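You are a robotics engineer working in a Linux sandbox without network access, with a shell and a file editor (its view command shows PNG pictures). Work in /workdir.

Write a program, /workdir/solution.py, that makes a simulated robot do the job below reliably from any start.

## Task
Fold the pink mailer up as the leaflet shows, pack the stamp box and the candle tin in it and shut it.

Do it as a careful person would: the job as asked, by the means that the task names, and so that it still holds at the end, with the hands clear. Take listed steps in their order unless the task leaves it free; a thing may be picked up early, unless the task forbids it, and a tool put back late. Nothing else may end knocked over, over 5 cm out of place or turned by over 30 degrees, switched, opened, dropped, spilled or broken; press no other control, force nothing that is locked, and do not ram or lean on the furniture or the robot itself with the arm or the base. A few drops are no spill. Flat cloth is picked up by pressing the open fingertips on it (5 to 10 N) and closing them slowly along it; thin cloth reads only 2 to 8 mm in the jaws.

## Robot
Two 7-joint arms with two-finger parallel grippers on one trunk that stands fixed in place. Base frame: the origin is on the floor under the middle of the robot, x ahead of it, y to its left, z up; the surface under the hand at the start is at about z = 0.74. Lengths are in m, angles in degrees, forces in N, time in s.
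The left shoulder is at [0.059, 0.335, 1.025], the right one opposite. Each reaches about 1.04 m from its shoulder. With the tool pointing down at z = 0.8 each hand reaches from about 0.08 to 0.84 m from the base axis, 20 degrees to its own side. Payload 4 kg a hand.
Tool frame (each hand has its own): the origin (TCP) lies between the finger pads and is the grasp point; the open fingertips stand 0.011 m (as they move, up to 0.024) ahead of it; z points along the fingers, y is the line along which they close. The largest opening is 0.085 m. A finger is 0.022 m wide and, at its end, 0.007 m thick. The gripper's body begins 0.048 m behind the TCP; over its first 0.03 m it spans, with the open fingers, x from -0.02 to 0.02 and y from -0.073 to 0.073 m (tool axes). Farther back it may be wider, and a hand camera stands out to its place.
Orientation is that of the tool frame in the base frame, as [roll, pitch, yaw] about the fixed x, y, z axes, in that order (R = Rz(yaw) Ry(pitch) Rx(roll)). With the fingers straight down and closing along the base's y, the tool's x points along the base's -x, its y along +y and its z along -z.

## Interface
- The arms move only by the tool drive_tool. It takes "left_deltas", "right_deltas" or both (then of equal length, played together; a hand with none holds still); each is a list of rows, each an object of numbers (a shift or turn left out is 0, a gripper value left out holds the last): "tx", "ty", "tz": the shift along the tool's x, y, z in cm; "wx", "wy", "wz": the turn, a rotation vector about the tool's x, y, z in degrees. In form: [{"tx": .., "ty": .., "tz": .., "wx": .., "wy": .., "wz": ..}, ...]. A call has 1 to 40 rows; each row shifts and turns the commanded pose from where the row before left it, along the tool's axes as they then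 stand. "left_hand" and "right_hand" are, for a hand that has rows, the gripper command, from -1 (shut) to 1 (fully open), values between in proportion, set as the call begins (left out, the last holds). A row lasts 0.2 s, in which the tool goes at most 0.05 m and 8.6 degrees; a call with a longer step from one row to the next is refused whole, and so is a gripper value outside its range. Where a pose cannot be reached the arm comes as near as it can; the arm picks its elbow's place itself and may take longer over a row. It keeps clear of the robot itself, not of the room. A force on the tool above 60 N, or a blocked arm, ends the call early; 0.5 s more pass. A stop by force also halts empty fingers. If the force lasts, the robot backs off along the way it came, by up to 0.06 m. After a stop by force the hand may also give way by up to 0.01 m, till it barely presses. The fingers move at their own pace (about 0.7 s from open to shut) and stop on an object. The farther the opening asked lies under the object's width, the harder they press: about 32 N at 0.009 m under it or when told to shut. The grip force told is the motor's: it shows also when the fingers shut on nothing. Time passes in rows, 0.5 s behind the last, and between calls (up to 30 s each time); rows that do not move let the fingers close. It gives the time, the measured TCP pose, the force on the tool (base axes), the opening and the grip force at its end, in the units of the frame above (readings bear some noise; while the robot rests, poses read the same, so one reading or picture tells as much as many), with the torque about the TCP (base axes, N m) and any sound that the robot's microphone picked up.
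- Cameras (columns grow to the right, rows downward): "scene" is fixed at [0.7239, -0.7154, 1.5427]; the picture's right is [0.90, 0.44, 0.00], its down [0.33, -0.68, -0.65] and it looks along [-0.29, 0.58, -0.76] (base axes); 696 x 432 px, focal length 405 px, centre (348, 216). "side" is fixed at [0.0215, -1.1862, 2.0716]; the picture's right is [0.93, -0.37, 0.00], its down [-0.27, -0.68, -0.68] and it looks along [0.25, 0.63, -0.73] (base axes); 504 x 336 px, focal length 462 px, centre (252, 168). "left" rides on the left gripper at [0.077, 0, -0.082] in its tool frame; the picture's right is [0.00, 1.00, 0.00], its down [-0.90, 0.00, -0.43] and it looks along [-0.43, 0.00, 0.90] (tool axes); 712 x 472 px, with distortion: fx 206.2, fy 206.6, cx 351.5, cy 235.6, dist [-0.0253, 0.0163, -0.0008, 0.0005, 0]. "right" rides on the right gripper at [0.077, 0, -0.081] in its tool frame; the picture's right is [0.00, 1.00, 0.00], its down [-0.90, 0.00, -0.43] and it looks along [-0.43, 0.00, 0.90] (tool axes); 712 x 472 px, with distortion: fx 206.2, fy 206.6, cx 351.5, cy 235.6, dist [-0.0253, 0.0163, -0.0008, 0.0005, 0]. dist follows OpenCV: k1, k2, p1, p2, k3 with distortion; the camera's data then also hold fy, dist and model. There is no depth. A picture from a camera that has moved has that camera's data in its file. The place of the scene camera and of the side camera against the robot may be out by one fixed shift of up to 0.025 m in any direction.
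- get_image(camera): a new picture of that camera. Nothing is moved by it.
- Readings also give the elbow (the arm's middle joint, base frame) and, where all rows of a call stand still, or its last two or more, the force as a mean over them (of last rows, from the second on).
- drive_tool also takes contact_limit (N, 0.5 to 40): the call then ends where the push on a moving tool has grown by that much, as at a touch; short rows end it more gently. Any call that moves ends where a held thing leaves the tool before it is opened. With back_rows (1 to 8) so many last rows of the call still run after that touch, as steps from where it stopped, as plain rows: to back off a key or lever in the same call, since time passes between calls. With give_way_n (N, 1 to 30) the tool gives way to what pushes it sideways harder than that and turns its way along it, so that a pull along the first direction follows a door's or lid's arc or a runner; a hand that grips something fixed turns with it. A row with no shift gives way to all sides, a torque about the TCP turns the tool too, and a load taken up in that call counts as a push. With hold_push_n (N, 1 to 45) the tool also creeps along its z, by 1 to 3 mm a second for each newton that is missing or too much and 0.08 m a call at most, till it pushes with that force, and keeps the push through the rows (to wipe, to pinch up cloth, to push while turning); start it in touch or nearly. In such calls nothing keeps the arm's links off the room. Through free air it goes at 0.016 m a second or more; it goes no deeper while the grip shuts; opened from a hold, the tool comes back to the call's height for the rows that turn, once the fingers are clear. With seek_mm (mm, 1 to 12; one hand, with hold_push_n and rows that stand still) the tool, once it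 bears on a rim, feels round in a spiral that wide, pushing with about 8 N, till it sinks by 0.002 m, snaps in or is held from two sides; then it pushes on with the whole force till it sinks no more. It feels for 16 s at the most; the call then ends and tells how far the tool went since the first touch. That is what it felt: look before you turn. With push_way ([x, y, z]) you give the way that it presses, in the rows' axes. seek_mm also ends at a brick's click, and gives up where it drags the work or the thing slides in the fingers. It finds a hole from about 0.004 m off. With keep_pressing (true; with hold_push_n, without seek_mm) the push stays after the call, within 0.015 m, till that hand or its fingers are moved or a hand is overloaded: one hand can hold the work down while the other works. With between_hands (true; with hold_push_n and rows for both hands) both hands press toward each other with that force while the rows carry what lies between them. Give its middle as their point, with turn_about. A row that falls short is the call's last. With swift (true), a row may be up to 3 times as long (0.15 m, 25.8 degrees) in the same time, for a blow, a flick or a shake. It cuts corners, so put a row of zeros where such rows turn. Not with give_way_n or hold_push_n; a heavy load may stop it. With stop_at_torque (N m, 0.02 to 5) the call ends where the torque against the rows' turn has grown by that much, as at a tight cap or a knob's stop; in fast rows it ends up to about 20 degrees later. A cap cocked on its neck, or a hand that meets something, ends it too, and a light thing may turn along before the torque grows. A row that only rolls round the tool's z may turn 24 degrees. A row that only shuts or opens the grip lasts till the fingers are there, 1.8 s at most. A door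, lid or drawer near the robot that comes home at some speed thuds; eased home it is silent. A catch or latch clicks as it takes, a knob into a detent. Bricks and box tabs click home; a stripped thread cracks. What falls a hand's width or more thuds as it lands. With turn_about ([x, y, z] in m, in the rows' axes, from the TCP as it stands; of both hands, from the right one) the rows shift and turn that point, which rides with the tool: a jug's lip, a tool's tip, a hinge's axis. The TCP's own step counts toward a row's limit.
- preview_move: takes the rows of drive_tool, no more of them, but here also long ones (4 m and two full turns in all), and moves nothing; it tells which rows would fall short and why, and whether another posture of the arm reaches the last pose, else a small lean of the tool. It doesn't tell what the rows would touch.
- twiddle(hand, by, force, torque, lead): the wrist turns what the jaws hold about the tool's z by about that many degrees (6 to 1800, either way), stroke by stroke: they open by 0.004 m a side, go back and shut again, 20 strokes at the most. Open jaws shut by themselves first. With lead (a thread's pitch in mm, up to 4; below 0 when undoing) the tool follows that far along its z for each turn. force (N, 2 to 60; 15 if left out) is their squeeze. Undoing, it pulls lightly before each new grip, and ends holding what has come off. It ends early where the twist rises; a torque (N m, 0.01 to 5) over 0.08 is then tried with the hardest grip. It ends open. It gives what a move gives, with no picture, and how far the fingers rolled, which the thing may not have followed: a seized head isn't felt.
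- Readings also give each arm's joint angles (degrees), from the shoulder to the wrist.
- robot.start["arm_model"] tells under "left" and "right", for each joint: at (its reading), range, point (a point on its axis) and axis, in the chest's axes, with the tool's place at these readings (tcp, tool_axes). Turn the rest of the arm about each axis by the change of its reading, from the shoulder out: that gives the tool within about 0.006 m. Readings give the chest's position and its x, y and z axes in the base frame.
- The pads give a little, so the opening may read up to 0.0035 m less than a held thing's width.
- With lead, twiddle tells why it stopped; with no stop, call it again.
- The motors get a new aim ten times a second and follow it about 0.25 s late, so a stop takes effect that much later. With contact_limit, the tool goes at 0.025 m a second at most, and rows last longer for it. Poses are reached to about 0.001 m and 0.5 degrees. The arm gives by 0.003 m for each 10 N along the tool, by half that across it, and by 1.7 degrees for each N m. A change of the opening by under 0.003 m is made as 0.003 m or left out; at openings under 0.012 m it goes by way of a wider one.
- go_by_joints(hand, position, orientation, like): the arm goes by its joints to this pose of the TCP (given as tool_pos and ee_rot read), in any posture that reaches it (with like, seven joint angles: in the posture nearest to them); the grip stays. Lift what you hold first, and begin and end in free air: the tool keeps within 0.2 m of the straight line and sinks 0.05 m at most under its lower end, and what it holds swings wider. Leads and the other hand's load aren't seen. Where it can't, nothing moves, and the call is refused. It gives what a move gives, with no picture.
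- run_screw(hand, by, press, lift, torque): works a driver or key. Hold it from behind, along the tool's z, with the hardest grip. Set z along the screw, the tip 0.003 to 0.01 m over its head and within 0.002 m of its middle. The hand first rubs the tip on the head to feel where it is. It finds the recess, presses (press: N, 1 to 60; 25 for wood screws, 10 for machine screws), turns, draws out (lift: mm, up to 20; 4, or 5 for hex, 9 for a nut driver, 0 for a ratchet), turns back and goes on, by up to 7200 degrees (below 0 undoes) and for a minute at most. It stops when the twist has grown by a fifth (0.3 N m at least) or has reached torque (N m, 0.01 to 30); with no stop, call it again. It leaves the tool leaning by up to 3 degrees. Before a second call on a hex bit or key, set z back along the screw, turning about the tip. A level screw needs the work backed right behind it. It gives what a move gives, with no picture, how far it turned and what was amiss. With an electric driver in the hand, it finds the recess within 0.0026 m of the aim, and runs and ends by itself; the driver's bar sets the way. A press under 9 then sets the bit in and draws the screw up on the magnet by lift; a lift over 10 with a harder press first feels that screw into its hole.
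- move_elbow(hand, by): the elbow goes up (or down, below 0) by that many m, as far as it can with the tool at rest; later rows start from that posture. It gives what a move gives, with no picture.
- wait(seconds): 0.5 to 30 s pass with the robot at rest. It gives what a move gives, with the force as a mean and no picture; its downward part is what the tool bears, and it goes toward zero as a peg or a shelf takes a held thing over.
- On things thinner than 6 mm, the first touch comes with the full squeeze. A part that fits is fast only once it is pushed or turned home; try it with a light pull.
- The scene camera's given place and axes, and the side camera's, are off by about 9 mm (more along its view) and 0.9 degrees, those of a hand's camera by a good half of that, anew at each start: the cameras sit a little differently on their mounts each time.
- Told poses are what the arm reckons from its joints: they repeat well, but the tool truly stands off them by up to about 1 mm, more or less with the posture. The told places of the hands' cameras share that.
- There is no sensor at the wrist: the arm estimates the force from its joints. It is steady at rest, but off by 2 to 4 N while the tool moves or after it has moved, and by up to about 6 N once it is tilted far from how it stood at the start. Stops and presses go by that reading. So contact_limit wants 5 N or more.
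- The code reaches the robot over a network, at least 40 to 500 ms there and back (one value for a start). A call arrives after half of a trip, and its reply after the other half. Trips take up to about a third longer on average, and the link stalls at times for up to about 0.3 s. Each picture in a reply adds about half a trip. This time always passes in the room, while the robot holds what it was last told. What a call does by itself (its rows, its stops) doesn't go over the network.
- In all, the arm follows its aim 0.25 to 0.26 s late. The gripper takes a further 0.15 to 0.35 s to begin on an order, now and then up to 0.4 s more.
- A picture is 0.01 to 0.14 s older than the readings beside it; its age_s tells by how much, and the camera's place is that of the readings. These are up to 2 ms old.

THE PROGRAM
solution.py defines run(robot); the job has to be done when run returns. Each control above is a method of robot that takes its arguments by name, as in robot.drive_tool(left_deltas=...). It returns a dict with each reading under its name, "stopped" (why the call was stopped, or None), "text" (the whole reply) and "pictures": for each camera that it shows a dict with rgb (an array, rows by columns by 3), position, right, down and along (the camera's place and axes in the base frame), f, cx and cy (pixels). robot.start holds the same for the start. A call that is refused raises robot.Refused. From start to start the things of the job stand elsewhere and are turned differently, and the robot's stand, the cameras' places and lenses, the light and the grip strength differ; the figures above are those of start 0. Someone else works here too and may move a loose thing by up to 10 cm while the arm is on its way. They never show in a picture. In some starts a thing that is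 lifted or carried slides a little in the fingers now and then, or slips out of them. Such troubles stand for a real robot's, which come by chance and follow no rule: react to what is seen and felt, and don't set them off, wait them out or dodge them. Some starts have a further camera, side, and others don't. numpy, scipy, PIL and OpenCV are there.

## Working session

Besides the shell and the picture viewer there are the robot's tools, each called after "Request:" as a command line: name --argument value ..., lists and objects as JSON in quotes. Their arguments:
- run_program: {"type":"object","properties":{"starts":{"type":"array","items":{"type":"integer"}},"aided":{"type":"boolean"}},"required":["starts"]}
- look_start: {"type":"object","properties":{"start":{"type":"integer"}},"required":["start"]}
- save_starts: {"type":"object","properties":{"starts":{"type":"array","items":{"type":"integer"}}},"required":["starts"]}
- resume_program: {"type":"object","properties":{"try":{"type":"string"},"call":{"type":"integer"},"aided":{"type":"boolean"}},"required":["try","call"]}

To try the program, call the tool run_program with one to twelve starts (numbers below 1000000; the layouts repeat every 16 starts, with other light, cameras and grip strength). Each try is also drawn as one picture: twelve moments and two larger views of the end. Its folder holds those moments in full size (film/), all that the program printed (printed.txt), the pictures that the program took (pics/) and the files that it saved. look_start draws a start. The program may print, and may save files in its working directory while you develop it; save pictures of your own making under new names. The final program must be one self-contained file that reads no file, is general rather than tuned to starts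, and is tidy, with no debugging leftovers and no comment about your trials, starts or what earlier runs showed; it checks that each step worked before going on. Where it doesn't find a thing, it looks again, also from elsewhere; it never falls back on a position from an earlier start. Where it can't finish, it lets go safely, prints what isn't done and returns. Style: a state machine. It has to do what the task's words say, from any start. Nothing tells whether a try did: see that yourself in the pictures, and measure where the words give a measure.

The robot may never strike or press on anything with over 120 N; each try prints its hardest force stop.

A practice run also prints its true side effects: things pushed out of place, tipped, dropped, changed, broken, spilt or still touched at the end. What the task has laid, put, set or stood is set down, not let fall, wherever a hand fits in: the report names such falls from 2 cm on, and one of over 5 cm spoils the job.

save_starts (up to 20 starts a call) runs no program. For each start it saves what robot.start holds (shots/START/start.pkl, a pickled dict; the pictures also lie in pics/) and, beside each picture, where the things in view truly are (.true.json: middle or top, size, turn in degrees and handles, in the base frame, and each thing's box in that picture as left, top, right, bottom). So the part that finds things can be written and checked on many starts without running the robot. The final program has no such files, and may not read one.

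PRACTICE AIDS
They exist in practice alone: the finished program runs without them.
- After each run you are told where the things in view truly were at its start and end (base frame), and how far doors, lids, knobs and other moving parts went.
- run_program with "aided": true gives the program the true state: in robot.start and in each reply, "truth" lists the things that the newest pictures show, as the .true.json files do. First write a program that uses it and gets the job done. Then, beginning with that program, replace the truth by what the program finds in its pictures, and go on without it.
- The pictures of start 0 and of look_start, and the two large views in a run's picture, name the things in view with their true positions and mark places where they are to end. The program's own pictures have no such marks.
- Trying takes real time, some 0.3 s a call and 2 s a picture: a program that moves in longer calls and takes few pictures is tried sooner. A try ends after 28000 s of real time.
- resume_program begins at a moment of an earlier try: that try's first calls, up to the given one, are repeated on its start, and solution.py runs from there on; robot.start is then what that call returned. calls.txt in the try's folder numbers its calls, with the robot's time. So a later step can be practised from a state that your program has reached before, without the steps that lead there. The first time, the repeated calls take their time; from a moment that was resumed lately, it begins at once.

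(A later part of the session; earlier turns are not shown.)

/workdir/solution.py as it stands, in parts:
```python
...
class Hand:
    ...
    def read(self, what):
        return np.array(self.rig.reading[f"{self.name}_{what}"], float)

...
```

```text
truly, at the end (base frame, m): pink mailer middle [0.484, -0.005, 0.741], turned -91.0 degrees; stamp box middle [0.488, -0.055, 0.754], turned 179.0 degrees; pink mailer inside top [0.488, -0.005, 0.743], turned -91.0 degrees; candle tin middle [0.491, 0.013, 0.756], turned 38.0 degrees; pink mailer left wall top middle [0.485, 0.085, 0.804], turned to 93.5 degrees (shut 90.0, open 0.0); pink mailer right wall top middle [0.483, -0.096, 0.804], turned to 93.4 degrees (shut 90.0, open 0.0); pink mailer left outer wall middle [0.485, 0.088, 0.773], turned to 89.6 degrees (shut 90.0, open 0.0); pink mailer right outer wall middle [0.483, -0.099, 0.773], turned to 89.6 degrees (shut 90.0, open 0.0); pink mailer left front ear middle [0.456, 0.085, 0.772], turned to 89.4 degrees (shut 90.0, open 0.0); pink mailer right front ear middle [0.454, -0.095, 0.772], turned to 89.4 degrees (shut 90.0, open 0.0); pink mailer left lid wing middle [0.487, 0.075, 0.779], turned to 92.7 degrees (shut 90.0, open 0.0); pink mailer right lid wing middle [0.485, -0.087, 0.779], turned to 92.3 degrees (shut 90.0, open 0.0); pink mailer left inner wall middle [0.485, 0.081, 0.773], turned to 85.8 degrees (shut 90.0, open 0.0); pink mailer right inner wall middle [0.483, -0.092, 0.773], turned to 85.9 degrees (shut 90.0, open 0.0); pink mailer left back ear middle [0.514, 0.084, 0.771], turned to 89.5 degrees (shut 90.0, open 0.0); pink mailer right back ear middle [0.512, -0.096, 0.771], turned to 89.5 degrees (shut 90.0, open 0.0)
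truly, parts that move: pink mailer left lid wing turns from 90 (shut) to 0 (open) degrees: 0 at the start, 0 to 156.2 on the way, 92.7 at the end; pink mailer left back ear turns from 90 (shut) to 0 (open) degrees: 0 at the start, -31.2 to 154.4 on the way, 89.5 at the end; pink mailer left inner wall turns from 90 (shut) to 0 (open) degrees: -0 at the start, -0.1 to 140.3 on the way, 85.8 at the end; pink mailer left wall top turns from 90 (shut) to 0 (open) degrees: -0 at the start, -3.4 to 94.9 on the way, 93.5 at the end; pink mailer left outer wall turns from 90 (shut) to 0 (open) degrees: -0 at the start, -1 to 90.5 on the way, 89.6 at the end; pink mailer lid turns from 90 (shut) to 0 (open) degrees: -0 at the start, -1.3 to 91.5 on the way, 91.5 at the end; pink mailer right front ear turns from 90 (shut) to 0 (open) degrees: -0 at the start, -32.3 to 157.3 on the way, 89.4 at the end; pink mailer back wall turns from 90 (shut) to 0 (open) degrees: -0 at the start, -0 to 149.2 on the way, 91.1 at the end
The mailer is folded, packed and shut.

start 216: the program ran to its end; ended at 1547 s after 734 calls; force stops 0; side effects: none; picture: runs/050_start216/film.png
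truly, at the start (base frame, m): pink mailer middle [0.417, -0.086, 0.741], turned -106.0 degrees; stamp box middle [0.545, -0.42, 0.751], turned -84.0 degrees; pink mailer inside top [0.421, -0.087, 0.743], turned -106.0 degrees; candle tin middle [0.482, 0.219, 0.753], turned 98.0 degrees; pink mailer right lid wing middle [0.545, -0.233, 0.741], turned to 0.0 degrees (shut 90.0, open 0.0); pink mailer left back ear middle [0.527, -0.001, 0.741], turned to 0.0 degrees (shut 90.0, open 0.0); pink mailer right back ear middle [0.464, -0.217, 0.741], turned to 0.0 degrees (shut 90.0, open 0.0); pink mailer right inner wall middle [0.363, -0.272, 0.741], turned to -0.0 degrees (shut 90.0, open 0.0); pink mailer left inner wall middle [0.472, 0.1, 0.741], turned to -0.0 degrees (shut 90.0, open 0.0); pink mailer left wall top middle [0.462, 0.067, 0.741], turned to -0.0 degrees (shut 90.0, open 0.0); pink mailer left outer wall middle [0.453, 0.034, 0.741], turned to -0.0 degrees (shut 90.0, open 0.0); pink mailer right wall top middle [0.372, -0.24, 0.741], turned to -0.0 degrees (shut 90.0, open 0.0); pink mailer left lid wing middle [0.605, -0.032, 0.741], turned to 0.0 degrees (shut 90.0, open 0.0); pink mailer right outer wall middle [0.382, -0.206, 0.741], turned to -0.0 degrees (shut 90.0, open 0.0); pink mailer left front ear middle [0.371, 0.045, 0.741], turned to -0.0 degrees (shut 90.0, open 0.0); pink mailer back wall middle [0.497, -0.11, 0.741], turned to -0.0 degrees (shut 90.0, open 0.0)
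truly, at the end (base frame, m): pink mailer middle [0.483, -0.012, 0.741], turned -91.0 degrees; stamp box middle [0.49, -0.059, 0.754], turned -1.0 degrees; pink mailer inside top [0.487, -0.012, 0.743], turned -91.0 degrees; candle tin middle [0.49, 0.008, 0.756], turned 98.0 degrees; pink mailer left wall top middle [0.485, 0.079, 0.804], turned to 93.1 degrees (shut 90.0, open 0.0); pink mailer right wall top middle [0.482, -0.102, 0.804], turned to 92.1 degrees (shut 90.0, open 0.0); pink mailer left outer wall middle [0.485, 0.082, 0.773], turned to 89.6 degrees (shut 90.0, open 0.0); pink mailer right outer wall middle [0.482, -0.105, 0.773], turned to 89.6 degrees (shut 90.0, open 0.0); pink mailer left front ear middle [0.455, 0.079, 0.772], turned to 89.4 degrees (shut 90.0, open 0.0); pink mailer right front ear middle [0.452, -0.101, 0.772], turned to 89.4 degrees (shut 90.0, open 0.0); pink mailer left lid wing middle [0.486, 0.07, 0.78], turned to 91.6 degrees (shut 90.0, open 0.0); pink mailer right lid wing middle [0.483, -0.092, 0.78], turned to 93.1 degrees (shut 90.0, open 0.0); pink mailer left inner wall middle [0.485, 0.075, 0.773], turned to 86.3 degrees (shut 90.0, open 0.0); pink mailer right inner wall middle [0.482, -0.098, 0.774], turned to 87.3 degrees (shut 90.0, open 0.0); pink mailer left back ear middle [0.513, 0.078, 0.771], turned to 89.5 degrees (shut 90.0, open 0.0); pink mailer right back ear middle [0.51, -0.102, 0.771], turned to 89.5 degrees (shut 90.0, open 0.0)
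truly, parts that move: pink mailer right lid wing turns from 90 (shut) to 0 (open) degrees: 0 at the start, -3.5 to 156.9 on the way, 93.1 at the end; pink mailer left back ear turns from 90 (shut) to 0 (open) degrees: 0 at the start, -30.9 to 152.3 on the way, 89.5 at the end; pink mailer right back ear turns from 90 (shut) to 0 (open) degrees: 0 at the start, -30.9 to 156.2 on the way, 89.5 at the end; pink mailer right inner wall turns from 90 (shut) to 0 (open) degrees: -0 at the start, -0.1 to 139.3 on the way, 87.3 at the end; pink mailer left inner wall turns from 90 (shut) to 0 (open) degrees: -0 at the start, -0.1 to 139.9 on the way, 86.3 at the end; pink mailer left wall top turns from 90 (shut) to 0 (open) degrees: -0 at the start, -3.6 to 94.4 on the way, 93.1 at the end; pink mailer left outer wall turns from 90 (shut) to 0 (open) degrees: -0 at the start, -3 to 90.5 on the way, 89.6 at the end; pink mailer right wall top turns from 90 (shut) to 0 (open) degrees: -0 at the start, -3.4 to 94.3 on the way, 92.1 at the end
Setback while trying to fold the left back ear: the mailer moved before it was held.
Setback while trying to fold the left back ear: it is not seen to be done.
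The mailer is folded, packed and shut.

start 217: the program ran to its end; ended at 1500 s after 747 calls; force stops 0; side effects: none; picture: runs/050_start217/film.png
truly, at the start (base frame, m): pink mailer middle [0.457, 0.104, 0.741], turned -150.0 degrees; stamp box middle [0.561, -0.269, 0.751], turned -122.0 degrees; pink mailer inside top [0.459, 0.101, 0.743], turned -150.0 degrees; candle tin middle [0.487, 0.485, 0.753], turned -22.0 degrees; pink mailer right back ear middle [0.401, -0.023, 0.741], turned to 0.0 degrees (shut 90.0, open 0.0); pink mailer right wall top middle [0.319, 0.023, 0.741], turned to -0.0 degrees (shut 90.0, open 0.0); pink mailer right outer wall middle [0.349, 0.041, 0.741], turned to -0.0 degrees (shut 90.0, open 0.0); pink mailer right lid wing middle [0.45, -0.091, 0.741], turned to 0.0 degrees (shut 90.0, open 0.0); pink mailer right inner wall middle [0.29, 0.006, 0.741], turned to -0.0 degrees (shut 90.0, open 0.0); pink mailer left front ear middle [0.513, 0.232, 0.741], turned to -0.0 degrees (shut 90.0, open 0.0); pink mailer back wall middle [0.499, 0.033, 0.741], turned to -0.0 degrees (shut 90.0, open 0.0); pink mailer lid middle [0.54, -0.038, 0.741], turned to -0.0 degrees (shut 90.0, open 0.0); pink mailer right front ear middle [0.319, 0.118, 0.741], turned to -0.0 degrees (shut 90.0, open 0.0); pink mailer left inner wall middle [0.624, 0.202, 0.741], turned to -0.0 degrees (shut 90.0, open 0.0); pink mailer left wall top middle [0.595, 0.185, 0.741], turned to -0.0 degrees (shut 90.0, open 0.0); pink mailer left outer wall middle [0.565, 0.167, 0.741], turned to -0.0 degrees (shut 90.0, open 0.0)
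truly, at the end (base frame, m): pink mailer middle [0.487, -0.011, 0.741], turned -91.0 degrees; stamp box middle [0.493, -0.059, 0.754], turned -1.0 degrees; pink mailer inside top [0.491, -0.011, 0.743], turned -91.0 degrees; candle tin middle [0.497, 0.009, 0.756], turned -16.0 degrees; pink mailer right wall top middle [0.486, -0.101, 0.804], turned to 93.5 degrees (shut 90.0, open 0.0); pink mailer left wall top middle [0.488, 0.079, 0.804], turned to 93.4 degrees (shut 90.0, open 0.0); pink mailer right outer wall middle [0.486, -0.104, 0.773], turned to 89.6 degrees (shut 90.0, open 0.0); pink mailer right front ear middle [0.457, -0.101, 0.772], turned to 89.4 degrees (shut 90.0, open 0.0); pink mailer left outer wall middle [0.488, 0.083, 0.773], turned to 89.6 degrees (shut 90.0, open 0.0); pink mailer right lid wing middle [0.488, -0.093, 0.779], turned to 89.0 degrees (shut 90.0, open 0.0); pink mailer left front ear middle [0.459, 0.08, 0.772], turned to 89.4 degrees (shut 90.0, open 0.0); pink mailer left lid wing middle [0.49, 0.07, 0.779], turned to 92.3 degrees (shut 90.0, open 0.0); pink mailer right inner wall middle [0.486, -0.097, 0.773], turned to 85.9 degrees (shut 90.0, open 0.0); pink mailer left inner wall middle [0.488, 0.076, 0.773], turned to 86.0 degrees (shut 90.0, open 0.0); pink mailer right back ear middle [0.514, -0.101, 0.771], turned to 89.5 degrees (shut 90.0, open 0.0); pink mailer left back ear middle [0.516, 0.079, 0.771], turned to 89.5 degrees (shut 90.0, open 0.0)
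truly, parts that move: pink mailer right back ear turns from 90 (shut) to 0 (open) degrees: 0 at the start, -27.9 to 154.7 on the way, 89.5 at the end; pink mailer right wall top turns from 90 (shut) to 0 (open) degrees: -0 at the start, -3.4 to 94.9 on the way, 93.5 at the end; pink mailer right outer wall turns from 90 (shut) to 0 (open) degrees: -0 at the start, -0 to 90.5 on the way, 89.6 at the end; pink mailer right lid wing turns from 90 (shut) to 0 (open) degrees: 0 at the start, -2.2 to 155.3 on the way, 89 at the end; pink mailer right inner wall turns from 90 (shut) to 0 (open) degrees: -0 at the start, -0.1 to 140 on the way, 85.9 at the end; pink mailer left front ear turns from 90 (shut) to 0 (open) degrees: -0 at the start, -31 to 153.2 on the way, 89.4 at the end; pink mailer back wall turns from 90 (shut) to 0 (open) degrees: -0 at the start, -0 to 148.3 on the way, 91.1 at the end; pink mailer lid turns from 90 (shut) to 0 (open) degrees: -0 at the start, -1.2 to 91.3 on the way, 91.3 at the end
Setback while trying to pack the stamp box: stopped in row 13 (right hand): the held thing left the tool; the commanded pose is now the measured one.
Setback while trying to pack the stamp box: it is not seen to be done.
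The mailer is folded, packed and shut.

start 218: the program ran to its end; ended at 1476 s after 724 calls; force stops 0; side effects: none; picture: runs/050_start218/film.png
truly, at the start (base frame, m): pink mailer middle [0.397, 0.057, 0.741], turned -50.0 degrees; stamp box middle [0.273, -0.226, 0.751], turned -96.0 degrees; pink mailer inside top [0.4, 0.06, 0.743], turned -50.0 degrees; candle tin middle [0.365, 0.283, 0.753], turned 39.0 degrees; pink mailer left lid wing middle [0.456, 0.243, 0.741], turned to 0.0 degrees (shut 90.0, open 0.0); pink mailer lid middle [0.523, 0.163, 0.741], turned to -0.0 degrees (shut 90.0, open 0.0); pink mailer tuck flap middle [0.583, 0.212, 0.741], turned to -0.0 degrees (shut 90.0, open 0.0); pink mailer left back ear middle [0.387, 0.196, 0.741], turned to 0.0 degrees (shut 90.0, open 0.0); pink mailer back wall middle [0.46, 0.111, 0.741], turned to -0.0 degrees (shut 90.0, open 0.0); pink mailer right front ear middle [0.406, -0.081, 0.741], turned to -0.0 degrees (shut 90.0, open 0.0); pink mailer right wall top middle [0.499, -0.066, 0.741], turned to -0.0 degrees (shut 90.0, open 0.0); pink mailer right inner wall middle [0.521, -0.092, 0.741], turned to -0.0 degrees (shut 90.0, open 0.0); pink mailer right outer wall middle [0.477, -0.039, 0.741], turned to -0.0 degrees (shut 90.0, open 0.0); pink mailer left outer wall middle [0.317, 0.153, 0.741], turned to -0.0 degrees (shut 90.0, open 0.0); pink mailer right lid wing middle [0.59, 0.082, 0.741], turned to 0.0 degrees (shut 90.0, open 0.0); pink mailer left wall top middle [0.294, 0.18, 0.741], turned to -0.0 degrees (shut 90.0, open 0.0)
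truly, at the end (base frame, m): pink mailer middle [0.48, -0.008, 0.741], turned -89.0 degrees; stamp box middle [0.487, -0.057, 0.754], turned 1.0 degrees; pink mailer inside top [0.484, -0.008, 0.743], turned -89.0 degrees; candle tin middle [0.487, 0.011, 0.756], turned 39.0 degrees; pink mailer right wall top middle [0.482, -0.098, 0.805], turned to 89.8 degrees (shut 90.0, open 0.0); pink mailer left wall top middle [0.479, 0.082, 0.804], turned to 91.3 degrees (shut 90.0, open 0.0); pink mailer right outer wall middle [0.482, -0.101, 0.773], turned to 89.6 degrees (shut 90.0, open 0.0); pink mailer right front ear middle [0.452, -0.098, 0.772], turned to 89.4 degrees (shut 90.0, open 0.0); pink mailer left outer wall middle [0.479, 0.086, 0.773], turned to 89.6 degrees (shut 90.0, open 0.0); pink mailer left front ear middle [0.45, 0.082, 0.772], turned to 89.4 degrees (shut 90.0, open 0.0); pink mailer right lid wing middle [0.483, -0.089, 0.779], turned to 92.4 degrees (shut 90.0, open 0.0); pink mailer left lid wing middle [0.481, 0.073, 0.779], turned to 92.8 degrees (shut 90.0, open 0.0); pink mailer right inner wall middle [0.481, -0.094, 0.774], turned to 89.5 degrees (shut 90.0, open 0.0); pink mailer left inner wall middle [0.479, 0.079, 0.774], turned to 88.0 degrees (shut 90.0, open 0.0); pink mailer right back ear middle [0.51, -0.097, 0.771], turned to 89.5 degrees (shut 90.0, open 0.0); pink mailer left back ear middle [0.508, 0.083, 0.771], turned to 89.5 degrees (shut 90.0, open 0.0)
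truly, parts that move: pink mailer left lid wing turns from 90 (shut) to 0 (open) degrees: 0 at the start, 0 to 156.1 on the way, 92.8 at the end; pink mailer lid turns from 90 (shut) to 0 (open) degrees: -0 at the start, -0.7 to 91.5 on the way, 91.5 at the end; pink mailer tuck flap turns from 90 (shut) to 0 (open) degrees: -0 at the start, -49.6 to 113.3 on the way, 88.1 at the end; pink mailer left back ear turns from 90 (shut) to 0 (open) degrees: 0 at the start, -32 to 157.5 on the way, 89.5 at the end; pink mailer back wall turns from 90 (shut) to 0 (open) degrees: -0 at the start, -0 to 149.4 on the way, 91.1 at the end; pink mailer right front ear turns from 90 (shut) to 0 (open) degrees: -0 at the start, -35.7 to 154.2 on the way, 89.4 at the end; pink mailer right wall top turns from 90 (shut) to 0 (open) degrees: -0 at the start, -3.4 to 94.1 on the way, 89.8 at the end; pink mailer right inner wall turns from 90 (shut) to 0 (open) degrees: -0 at the start, -0.1 to 138.8 on the way, 89.5 at the end
The mailer is folded, packed and shut.

start 219: the program ran to its end; ended at 1668 s after 750 calls; force stops 0; side effects: none; picture: runs/050_start219/film.png
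truly, at the start (base frame, m): pink mailer middle [0.501, -0.019, 0.741], turned -167.0 degrees; stamp box middle [0.452, -0.334, 0.751], turned 78.0 degrees; pink mailer inside top [0.502, -0.023, 0.743], turned -167.0 degrees; candle tin middle [0.435, 0.338, 0.753], turned -166.0 degrees; pink mailer lid middle [0.538, -0.179, 0.741], turned to -0.0 degrees (shut 90.0, open 0.0); pink mailer right lid wing middle [0.436, -0.203, 0.741], turned to 0.0 degrees (shut 90.0, open 0.0); pink mailer back wall middle [0.52, -0.1, 0.741], turned to -0.0 degrees (shut 90.0, open 0.0); pink mailer tuck flap middle [0.556, -0.255, 0.741], turned to -0.0 degrees (shut 90.0, open 0.0); pink mailer front wall middle [0.482, 0.062, 0.741], turned to 0.0 degrees (shut 90.0, open 0.0); pink mailer left front ear middle [0.592, 0.086, 0.741], turned to -0.0 degrees (shut 90.0, open 0.0); pink mailer right back ear middle [0.41, -0.124, 0.741], turned to 0.0 degrees (shut 90.0, open 0.0); pink mailer left lid wing middle [0.64, -0.155, 0.741], turned to 0.0 degrees (shut 90.0, open 0.0); pink mailer left back ear middle [0.629, -0.073, 0.741], turned to 0.0 degrees (shut 90.0, open 0.0); pink mailer right outer wall middle [0.379, -0.047, 0.741], turned to -0.0 degrees (shut 90.0, open 0.0); pink mailer right front ear middle [0.373, 0.035, 0.741], turned to -0.0 degrees (shut 90.0, open 0.0); pink mailer left outer wall middle [0.622, 0.01, 0.741], turned to -0.0 degrees (shut 90.0, open 0.0)
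truly, at the end (base frame, m): pink mailer middle [0.483, -0.008, 0.741], turned -90.0 degrees; stamp box middle [0.487, -0.056, 0.754], turned 178.0 degrees; pink mailer inside top [0.487, -0.008, 0.743], turned -90.0 degrees; candle tin middle [0.49, 0.01, 0.756], turned -166.0 degrees; pink mailer right wall top middle [0.483, -0.099, 0.804], turned to 93.4 degrees (shut 90.0, open 0.0); pink mailer left wall top middle [0.484, 0.082, 0.804], turned to 93.5 degrees (shut 90.0, open 0.0); pink mailer right outer wall middle [0.483, -0.102, 0.773], turned to 89.6 degrees (shut 90.0, open 0.0); pink mailer left outer wall middle [0.484, 0.085, 0.773], turned to 89.6 degrees (shut 90.0, open 0.0); pink mailer right front ear middle [0.454, -0.098, 0.772], turned to 89.4 degrees (shut 90.0, open 0.0); pink mailer left front ear middle [0.454, 0.082, 0.772], turned to 89.4 degrees (shut 90.0, open 0.0); pink mailer right lid wing middle [0.485, -0.09, 0.779], turned to 90.5 degrees (shut 90.0, open 0.0); pink mailer left lid wing middle [0.485, 0.073, 0.779], turned to 92.3 degrees (shut 90.0, open 0.0); pink mailer right inner wall middle [0.483, -0.095, 0.773], turned to 85.9 degrees (shut 90.0, open 0.0); pink mailer left inner wall middle [0.484, 0.078, 0.773], turned to 85.8 degrees (shut 90.0, open 0.0); pink mailer right back ear middle [0.511, -0.099, 0.771], turned to 89.5 degrees (shut 90.0, open 0.0); pink mailer left back ear middle [0.512, 0.082, 0.771], turned to 89.5 degrees (shut 90.0, open 0.0)
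truly, parts that move: pink mailer lid turns from 90 (shut) to 0 (open) degrees: -0 at the start, -0.7 to 91.4 on the way, 91.4 at the end; pink mailer right lid wing turns from 90 (shut) to 0 (open) degrees: 0 at the start, -3.2 to 152.5 on the way, 90.5 at the end; pink mailer back wall turns from 90 (shut) to 0 (open) degrees: -0 at the start, -0 to 150.3 on the way, 91.1 at the end; pink mailer tuck flap turns from 90 (shut) to 0 (open) degrees: -0 at the start, -49 to 112.4 on the way, 88.1 at the end; pink mailer front wall turns from 90 (shut) to 0 (open) degrees: 0 at the start, 0 to 151.2 on the way, 89.3 at the end; pink mailer left front ear turns from 90 (shut) to 0 (open) degrees: -0 at the start, -38.6 to 157.2 on the way, 89.4 at the end; pink mailer right back ear turns from 90 (shut) to 0 (open) degrees: 0 at the start, -35.7 to 153.7 on the way, 89.5 at the end; pink mailer left lid wing turns from 90 (shut) to 0 (open) degrees: 0 at the start, 0 to 155.4 on the way, 92.3 at the end
The mailer is folded, packed and shut.

start 220: the program ran to its end; ended at 1688 s after 752 calls; force stops 0; side effects: none; picture: runs/050_start220/film.png
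truly, at the start (base frame, m): pink mailer middle [0.508, 0.009, 0.741], turned -149.0 degrees; stamp box middle [0.37, -0.367, 0.751], turned -92.0 degrees; pink mailer inside top [0.51, 0.005, 0.743], turned -149.0 degrees; candle tin middle [0.454, 0.3, 0.753], turned -69.0 degrees; pink mailer right lid wing middle [0.503, -0.186, 0.741], turned to 0.0 degrees (shut 90.0, open 0.0); pink mailer right back ear middle [0.454, -0.119, 0.741], turned to 0.0 degrees (shut 90.0, open 0.0); pink mailer lid middle [0.593, -0.132, 0.741], turned to -0.0 degrees (shut 90.0, open 0.0); pink mailer tuck flap middle [0.633, -0.199, 0.741], turned to -0.0 degrees (shut 90.0, open 0.0); pink mailer back wall middle [0.551, -0.062, 0.741], turned to -0.0 degrees (shut 90.0, open 0.0); pink mailer right wall top middle [0.371, -0.074, 0.741], turned to -0.0 degrees (shut 90.0, open 0.0); pink mailer right outer wall middle [0.401, -0.056, 0.741], turned to -0.0 degrees (shut 90.0, open 0.0); pink mailer right inner wall middle [0.342, -0.091, 0.741], turned to -0.0 degrees (shut 90.0, open 0.0); pink mailer front wall middle [0.466, 0.08, 0.741], turned to 0.0 degrees (shut 90.0, open 0.0); pink mailer left lid wing middle [0.683, -0.078, 0.741], turned to 0.0 degrees (shut 90.0, open 0.0); pink mailer left front ear middle [0.563, 0.137, 0.741], turned to -0.0 degrees (shut 90.0, open 0.0); pink mailer right front ear middle [0.37, 0.021, 0.741], turned to -0.0 degrees (shut 90.0, open 0.0)
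truly, at the end (base frame, m): pink mailer middle [0.483, -0.008, 0.741], turned -90.0 degrees; stamp box middle [0.486, -0.057, 0.754], turned -1.0 degrees; pink mailer inside top [0.487, -0.008, 0.743], turned -90.0 degrees; candle tin middle [0.488, 0.011, 0.756], turned -70.0 degrees; pink mailer left wall top middle [0.483, 0.082, 0.804], turned to 92.8 degrees (shut 90.0, open 0.0); pink mailer right wall top middle [0.483, -0.098, 0.804], turned to 91.3 degrees (shut 90.0, open 0.0); pink mailer left outer wall middle [0.483, 0.085, 0.773], turned to 89.6 degrees (shut 90.0, open 0.0); pink mailer left front ear middle [0.453, 0.082, 0.772], turned to 89.4 degrees (shut 90.0, open 0.0); pink mailer right outer wall middle [0.483, -0.102, 0.773], turned to 89.6 degrees (shut 90.0, open 0.0); pink mailer right front ear middle [0.454, -0.098, 0.772], turned to 89.4 degrees (shut 90.0, open 0.0); pink mailer left lid wing middle [0.484, 0.072, 0.78], turned to 93.9 degrees (shut 90.0, open 0.0); pink mailer right lid wing middle [0.484, -0.089, 0.78], turned to 92.8 degrees (shut 90.0, open 0.0); pink mailer left inner wall middle [0.483, 0.078, 0.774], turned to 86.5 degrees (shut 90.0, open 0.0); pink mailer right inner wall middle [0.483, -0.095, 0.774], turned to 88.1 degrees (shut 90.0, open 0.0); pink mailer left back ear middle [0.511, 0.082, 0.771], turned to 89.5 degrees (shut 90.0, open 0.0); pink mailer right back ear middle [0.511, -0.098, 0.771], turned to 89.5 degrees (shut 90.0, open 0.0)
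truly, parts that move: pink mailer right lid wing turns from 90 (shut) to 0 (open) degrees: 0 at the start, -2.3 to 156 on the way, 92.8 at the end; pink mailer right back ear turns from 90 (shut) to 0 (open) degrees: 0 at the start, -31 to 153.4 on the way, 89.5 at the end; pink mailer lid turns from 90 (shut) to 0 (open) degrees: -0 at the start, -0.2 to 90.8 on the way, 90.8 at the end; pink mailer tuck flap turns from 90 (shut) to 0 (open) degrees: -0 at the start, -48.9 to 111.4 on the way, 88.8 at the end; pink mailer back wall turns from 90 (shut) to 0 (open) degrees: -0 at the start, -0 to 149.1 on the way, 91.1 at the end; pink mailer right wall top turns from 90 (shut) to 0 (open) degrees: -0 at the start, -3.4 to 94 on the way, 91.3 at the end; pink mailer right outer wall turns from 90 (shut) to 0 (open) degrees: -0 at the start, -0 to 90.5 on the way, 89.6 at the end; pink mailer right inner wall turns from 90 (shut) to 0 (open) degrees: -0 at the start, -0.1 to 140.4 on the way, 88.1 at the end
The mailer is folded, packed and shut.

start 221: the program ran to its end; ended at 1510 s after 732 calls; force stops 0; side effects: none; picture: runs/050_start221/film.png
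truly, at the start (base frame, m): pink mailer middle [0.468, -0.052, 0.741], turned -43.0 degrees; stamp box middle [0.495, -0.313, 0.751], turned -150.0 degrees; pink mailer inside top [0.471, -0.049, 0.743], turned -43.0 degrees; candle tin middle [0.462, 0.191, 0.753], turned 72.0 degrees; pink mailer left back ear middle [0.441, 0.084, 0.741], turned to 0.0 degrees (shut 90.0, open 0.0); pink mailer left lid wing middle [0.502, 0.14, 0.741], turned to 0.0 degrees (shut 90.0, open 0.0); pink mailer left outer wall middle [0.376, 0.033, 0.741], turned to -0.0 degrees (shut 90.0, open 0.0); pink mailer left wall top middle [0.351, 0.056, 0.741], turned to -0.0 degrees (shut 90.0, open 0.0); pink mailer back wall middle [0.525, 0.009, 0.741], turned to -0.0 degrees (shut 90.0, open 0.0); pink mailer left inner wall middle [0.326, 0.079, 0.741], turned to -0.0 degrees (shut 90.0, open 0.0); pink mailer lid middle [0.58, 0.069, 0.741], turned to -0.0 degrees (shut 90.0, open 0.0); pink mailer right front ear middle [0.495, -0.188, 0.741], turned to -0.0 degrees (shut 90.0, open 0.0); pink mailer left front ear middle [0.33, -0.036, 0.741], turned to -0.0 degrees (shut 90.0, open 0.0); pink mailer tuck flap middle [0.632, 0.126, 0.741], turned to -0.0 degrees (shut 90.0, open 0.0); pink mailer right wall top middle [0.585, -0.161, 0.741], turned to -0.0 degrees (shut 90.0, open 0.0); pink mailer front wall middle [0.412, -0.113, 0.741], turned to 0.0 degrees (shut 90.0, open 0.0)
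truly, at the end (base frame, m): pink mailer middle [0.485, -0.003, 0.741], turned -91.0 degrees; stamp box middle [0.49, -0.053, 0.754], turned -1.0 degrees; pink mailer inside top [0.489, -0.004, 0.743], turned -91.0 degrees; candle tin middle [0.492, 0.016, 0.756], turned 72.0 degrees; pink mailer left wall top middle [0.487, 0.087, 0.804], turned to 91.4 degrees (shut 90.0, open 0.0); pink mailer right wall top middle [0.482, -0.094, 0.805], turned to 90.4 degrees (shut 90.0, open 0.0); pink mailer right outer wall middle [0.482, -0.097, 0.773], turned to 89.6 degrees (shut 90.0, open 0.0); pink mailer left outer wall middle [0.487, 0.09, 0.773], turned to 89.6 degrees (shut 90.0, open 0.0); pink mailer left front ear middle [0.457, 0.087, 0.772], turned to 89.4 degrees (shut 90.0, open 0.0); pink mailer right front ear middle [0.453, -0.093, 0.772], turned to 89.7 degrees (shut 90.0, open 0.0); pink mailer left lid wing middle [0.488, 0.078, 0.779], turned to 91.6 degrees (shut 90.0, open 0.0); pink mailer right lid wing middle [0.484, -0.085, 0.779], turned to 91.7 degrees (shut 90.0, open 0.0); pink mailer right inner wall middle [0.483, -0.09, 0.774], turned to 88.9 degrees (shut 90.0, open 0.0); pink mailer left inner wall middle [0.487, 0.083, 0.774], turned to 88.0 degrees (shut 90.0, open 0.0); pink mailer right back ear middle [0.511, -0.094, 0.771], turned to 89.5 degrees (shut 90.0, open 0.0); pink mailer left back ear middle [0.515, 0.086, 0.771], turned to 89.5 degrees (shut 90.0, open 0.0)
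truly, parts that move: pink mailer left back ear turns from 90 (shut) to 0 (open) degrees: 0 at the start, -35.4 to 155.9 on the way, 89.5 at the end; pink mailer left lid wing turns from 90 (shut) to 0 (open) degrees: 0 at the start, 0 to 154.2 on the way, 91.6 at the end; pink mailer left outer wall turns from 90 (shut) to 0 (open) degrees: -0 at the start, -1.3 to 90.5 on the way, 89.6 at the end; pink mailer left wall top turns from 90 (shut) to 0 (open) degrees: -0 at the start, -3.4 to 94.1 on the way, 91.4 at the end; pink mailer back wall turns from 90 (shut) to 0 (open) degrees: -0 at the start, -0 to 150.2 on the way, 91.1 at the end; pink mailer left inner wall turns from 90 (shut) to 0 (open) degrees: -0 at the start, -0 to 140.6 on the way, 88 at the end; pink mailer lid turns from 90 (shut) to 0 (open) degrees: -0 at the start, -2.3 to 91.5 on the way, 91.5 at the end; pink mailer right front ear turns from 90 (shut) to 0 (open) degrees: -0 at the start, -32.6 to 156.2 on the way, 89.7 at the end
The mailer is folded, packed and shut.
```

```bash
cd /workdir; cmp solution.py /tmp/solution_050.py && echo same; python3 - <<'E'
import glob
from PIL import Image, ImageDraw
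M=Image.new('RGB',(6*220,4*170))
for i,s in enumerate(range(210,222)):
    F=sorted((f for f in glob.glob(f'runs/050_start{s}/pics/*.png')),key=lambda f:int(f.split('/')[-1].split('_')[0]))[-2:]
    for k,f in enumerate(F):
        im=Image.open(f).convert('RGB').crop((246,90,466,260)); ImageDraw.Draw(im).text((3,3),f"{s} {f.split('_')[-1][:-4]}",fill='black'); n=2*i+k
        M.paste(im,((n%6)*220,(n//6)*170))
M.save('/tmp/ends.png')
E
for s in 212 216 217; do echo == $s; cat runs/050_start$s/printed.txt; done
```

```text
same
== 212
Setback while trying to roll the left side wall: it is not seen to be done.
Setback while trying to roll the left side wall: it is not seen to be done.
The mailer is folded, packed and shut.
== 216
Setback while trying to fold the left back ear: the mailer moved before it was held.
Setback while trying to fold the left back ear: it is not seen to be done.
The mailer is folded, packed and shut.
== 217
Setback while trying to pack the stamp box: stopped in row 13 (right hand): the held thing left the tool; the commanded pose is now the measured one.
Setback while trying to pack the stamp box: it is not seen to be done.
The mailer is folded, packed and shut.
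```

View /tmp/ends.png

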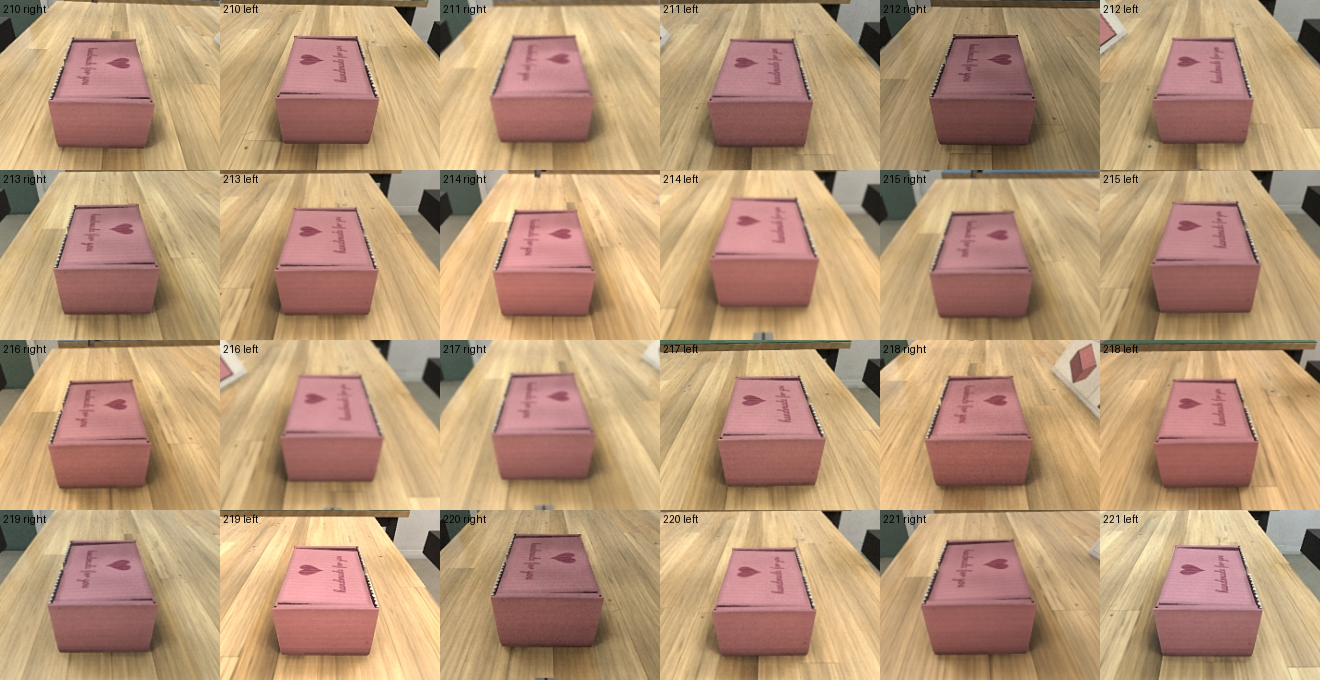

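```bash
cd /workdir && cmp solution.py /tmp/solution_050.py && echo same && wc -l solution.py && python3 -c "import ast;ast.parse(open('solution.py').read());print('ok')" && grep -nE "open\(|pickle|imwrite|imread|truth|np\.load|np\.save|start [0-9]|trial" solution.py | head; ls runs | tail -15
```

```text
same
1628 solution.py
ok
047_start201
048_start201
049_start201
050_start210
050_start211
050_start212
050_start213
050_start214
050_start215
050_start216
050_start217
050_start218
050_start219
050_start220
050_start221
```

```bash
cd /workdir && for s in 212 216 217; do echo "== $s"; cat runs/050_start$s/printed.txt | tail -40; done
```

```text
== 212
Setback while trying to roll the left side wall: it is not seen to be done.
Setback while trying to roll the left side wall: it is not seen to be done.
The mailer is folded, packed and shut.
== 216
Setback while trying to fold the left back ear: the mailer moved before it was held.
Setback while trying to fold the left back ear: it is not seen to be done.
The mailer is folded, packed and shut.
== 217
Setback while trying to pack the stamp box: stopped in row 13 (right hand): the held thing left the tool; the commanded pose is now the measured one.
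Setback while trying to pack the stamp box: it is not seen to be done.
The mailer is folded, packed and shut.
```

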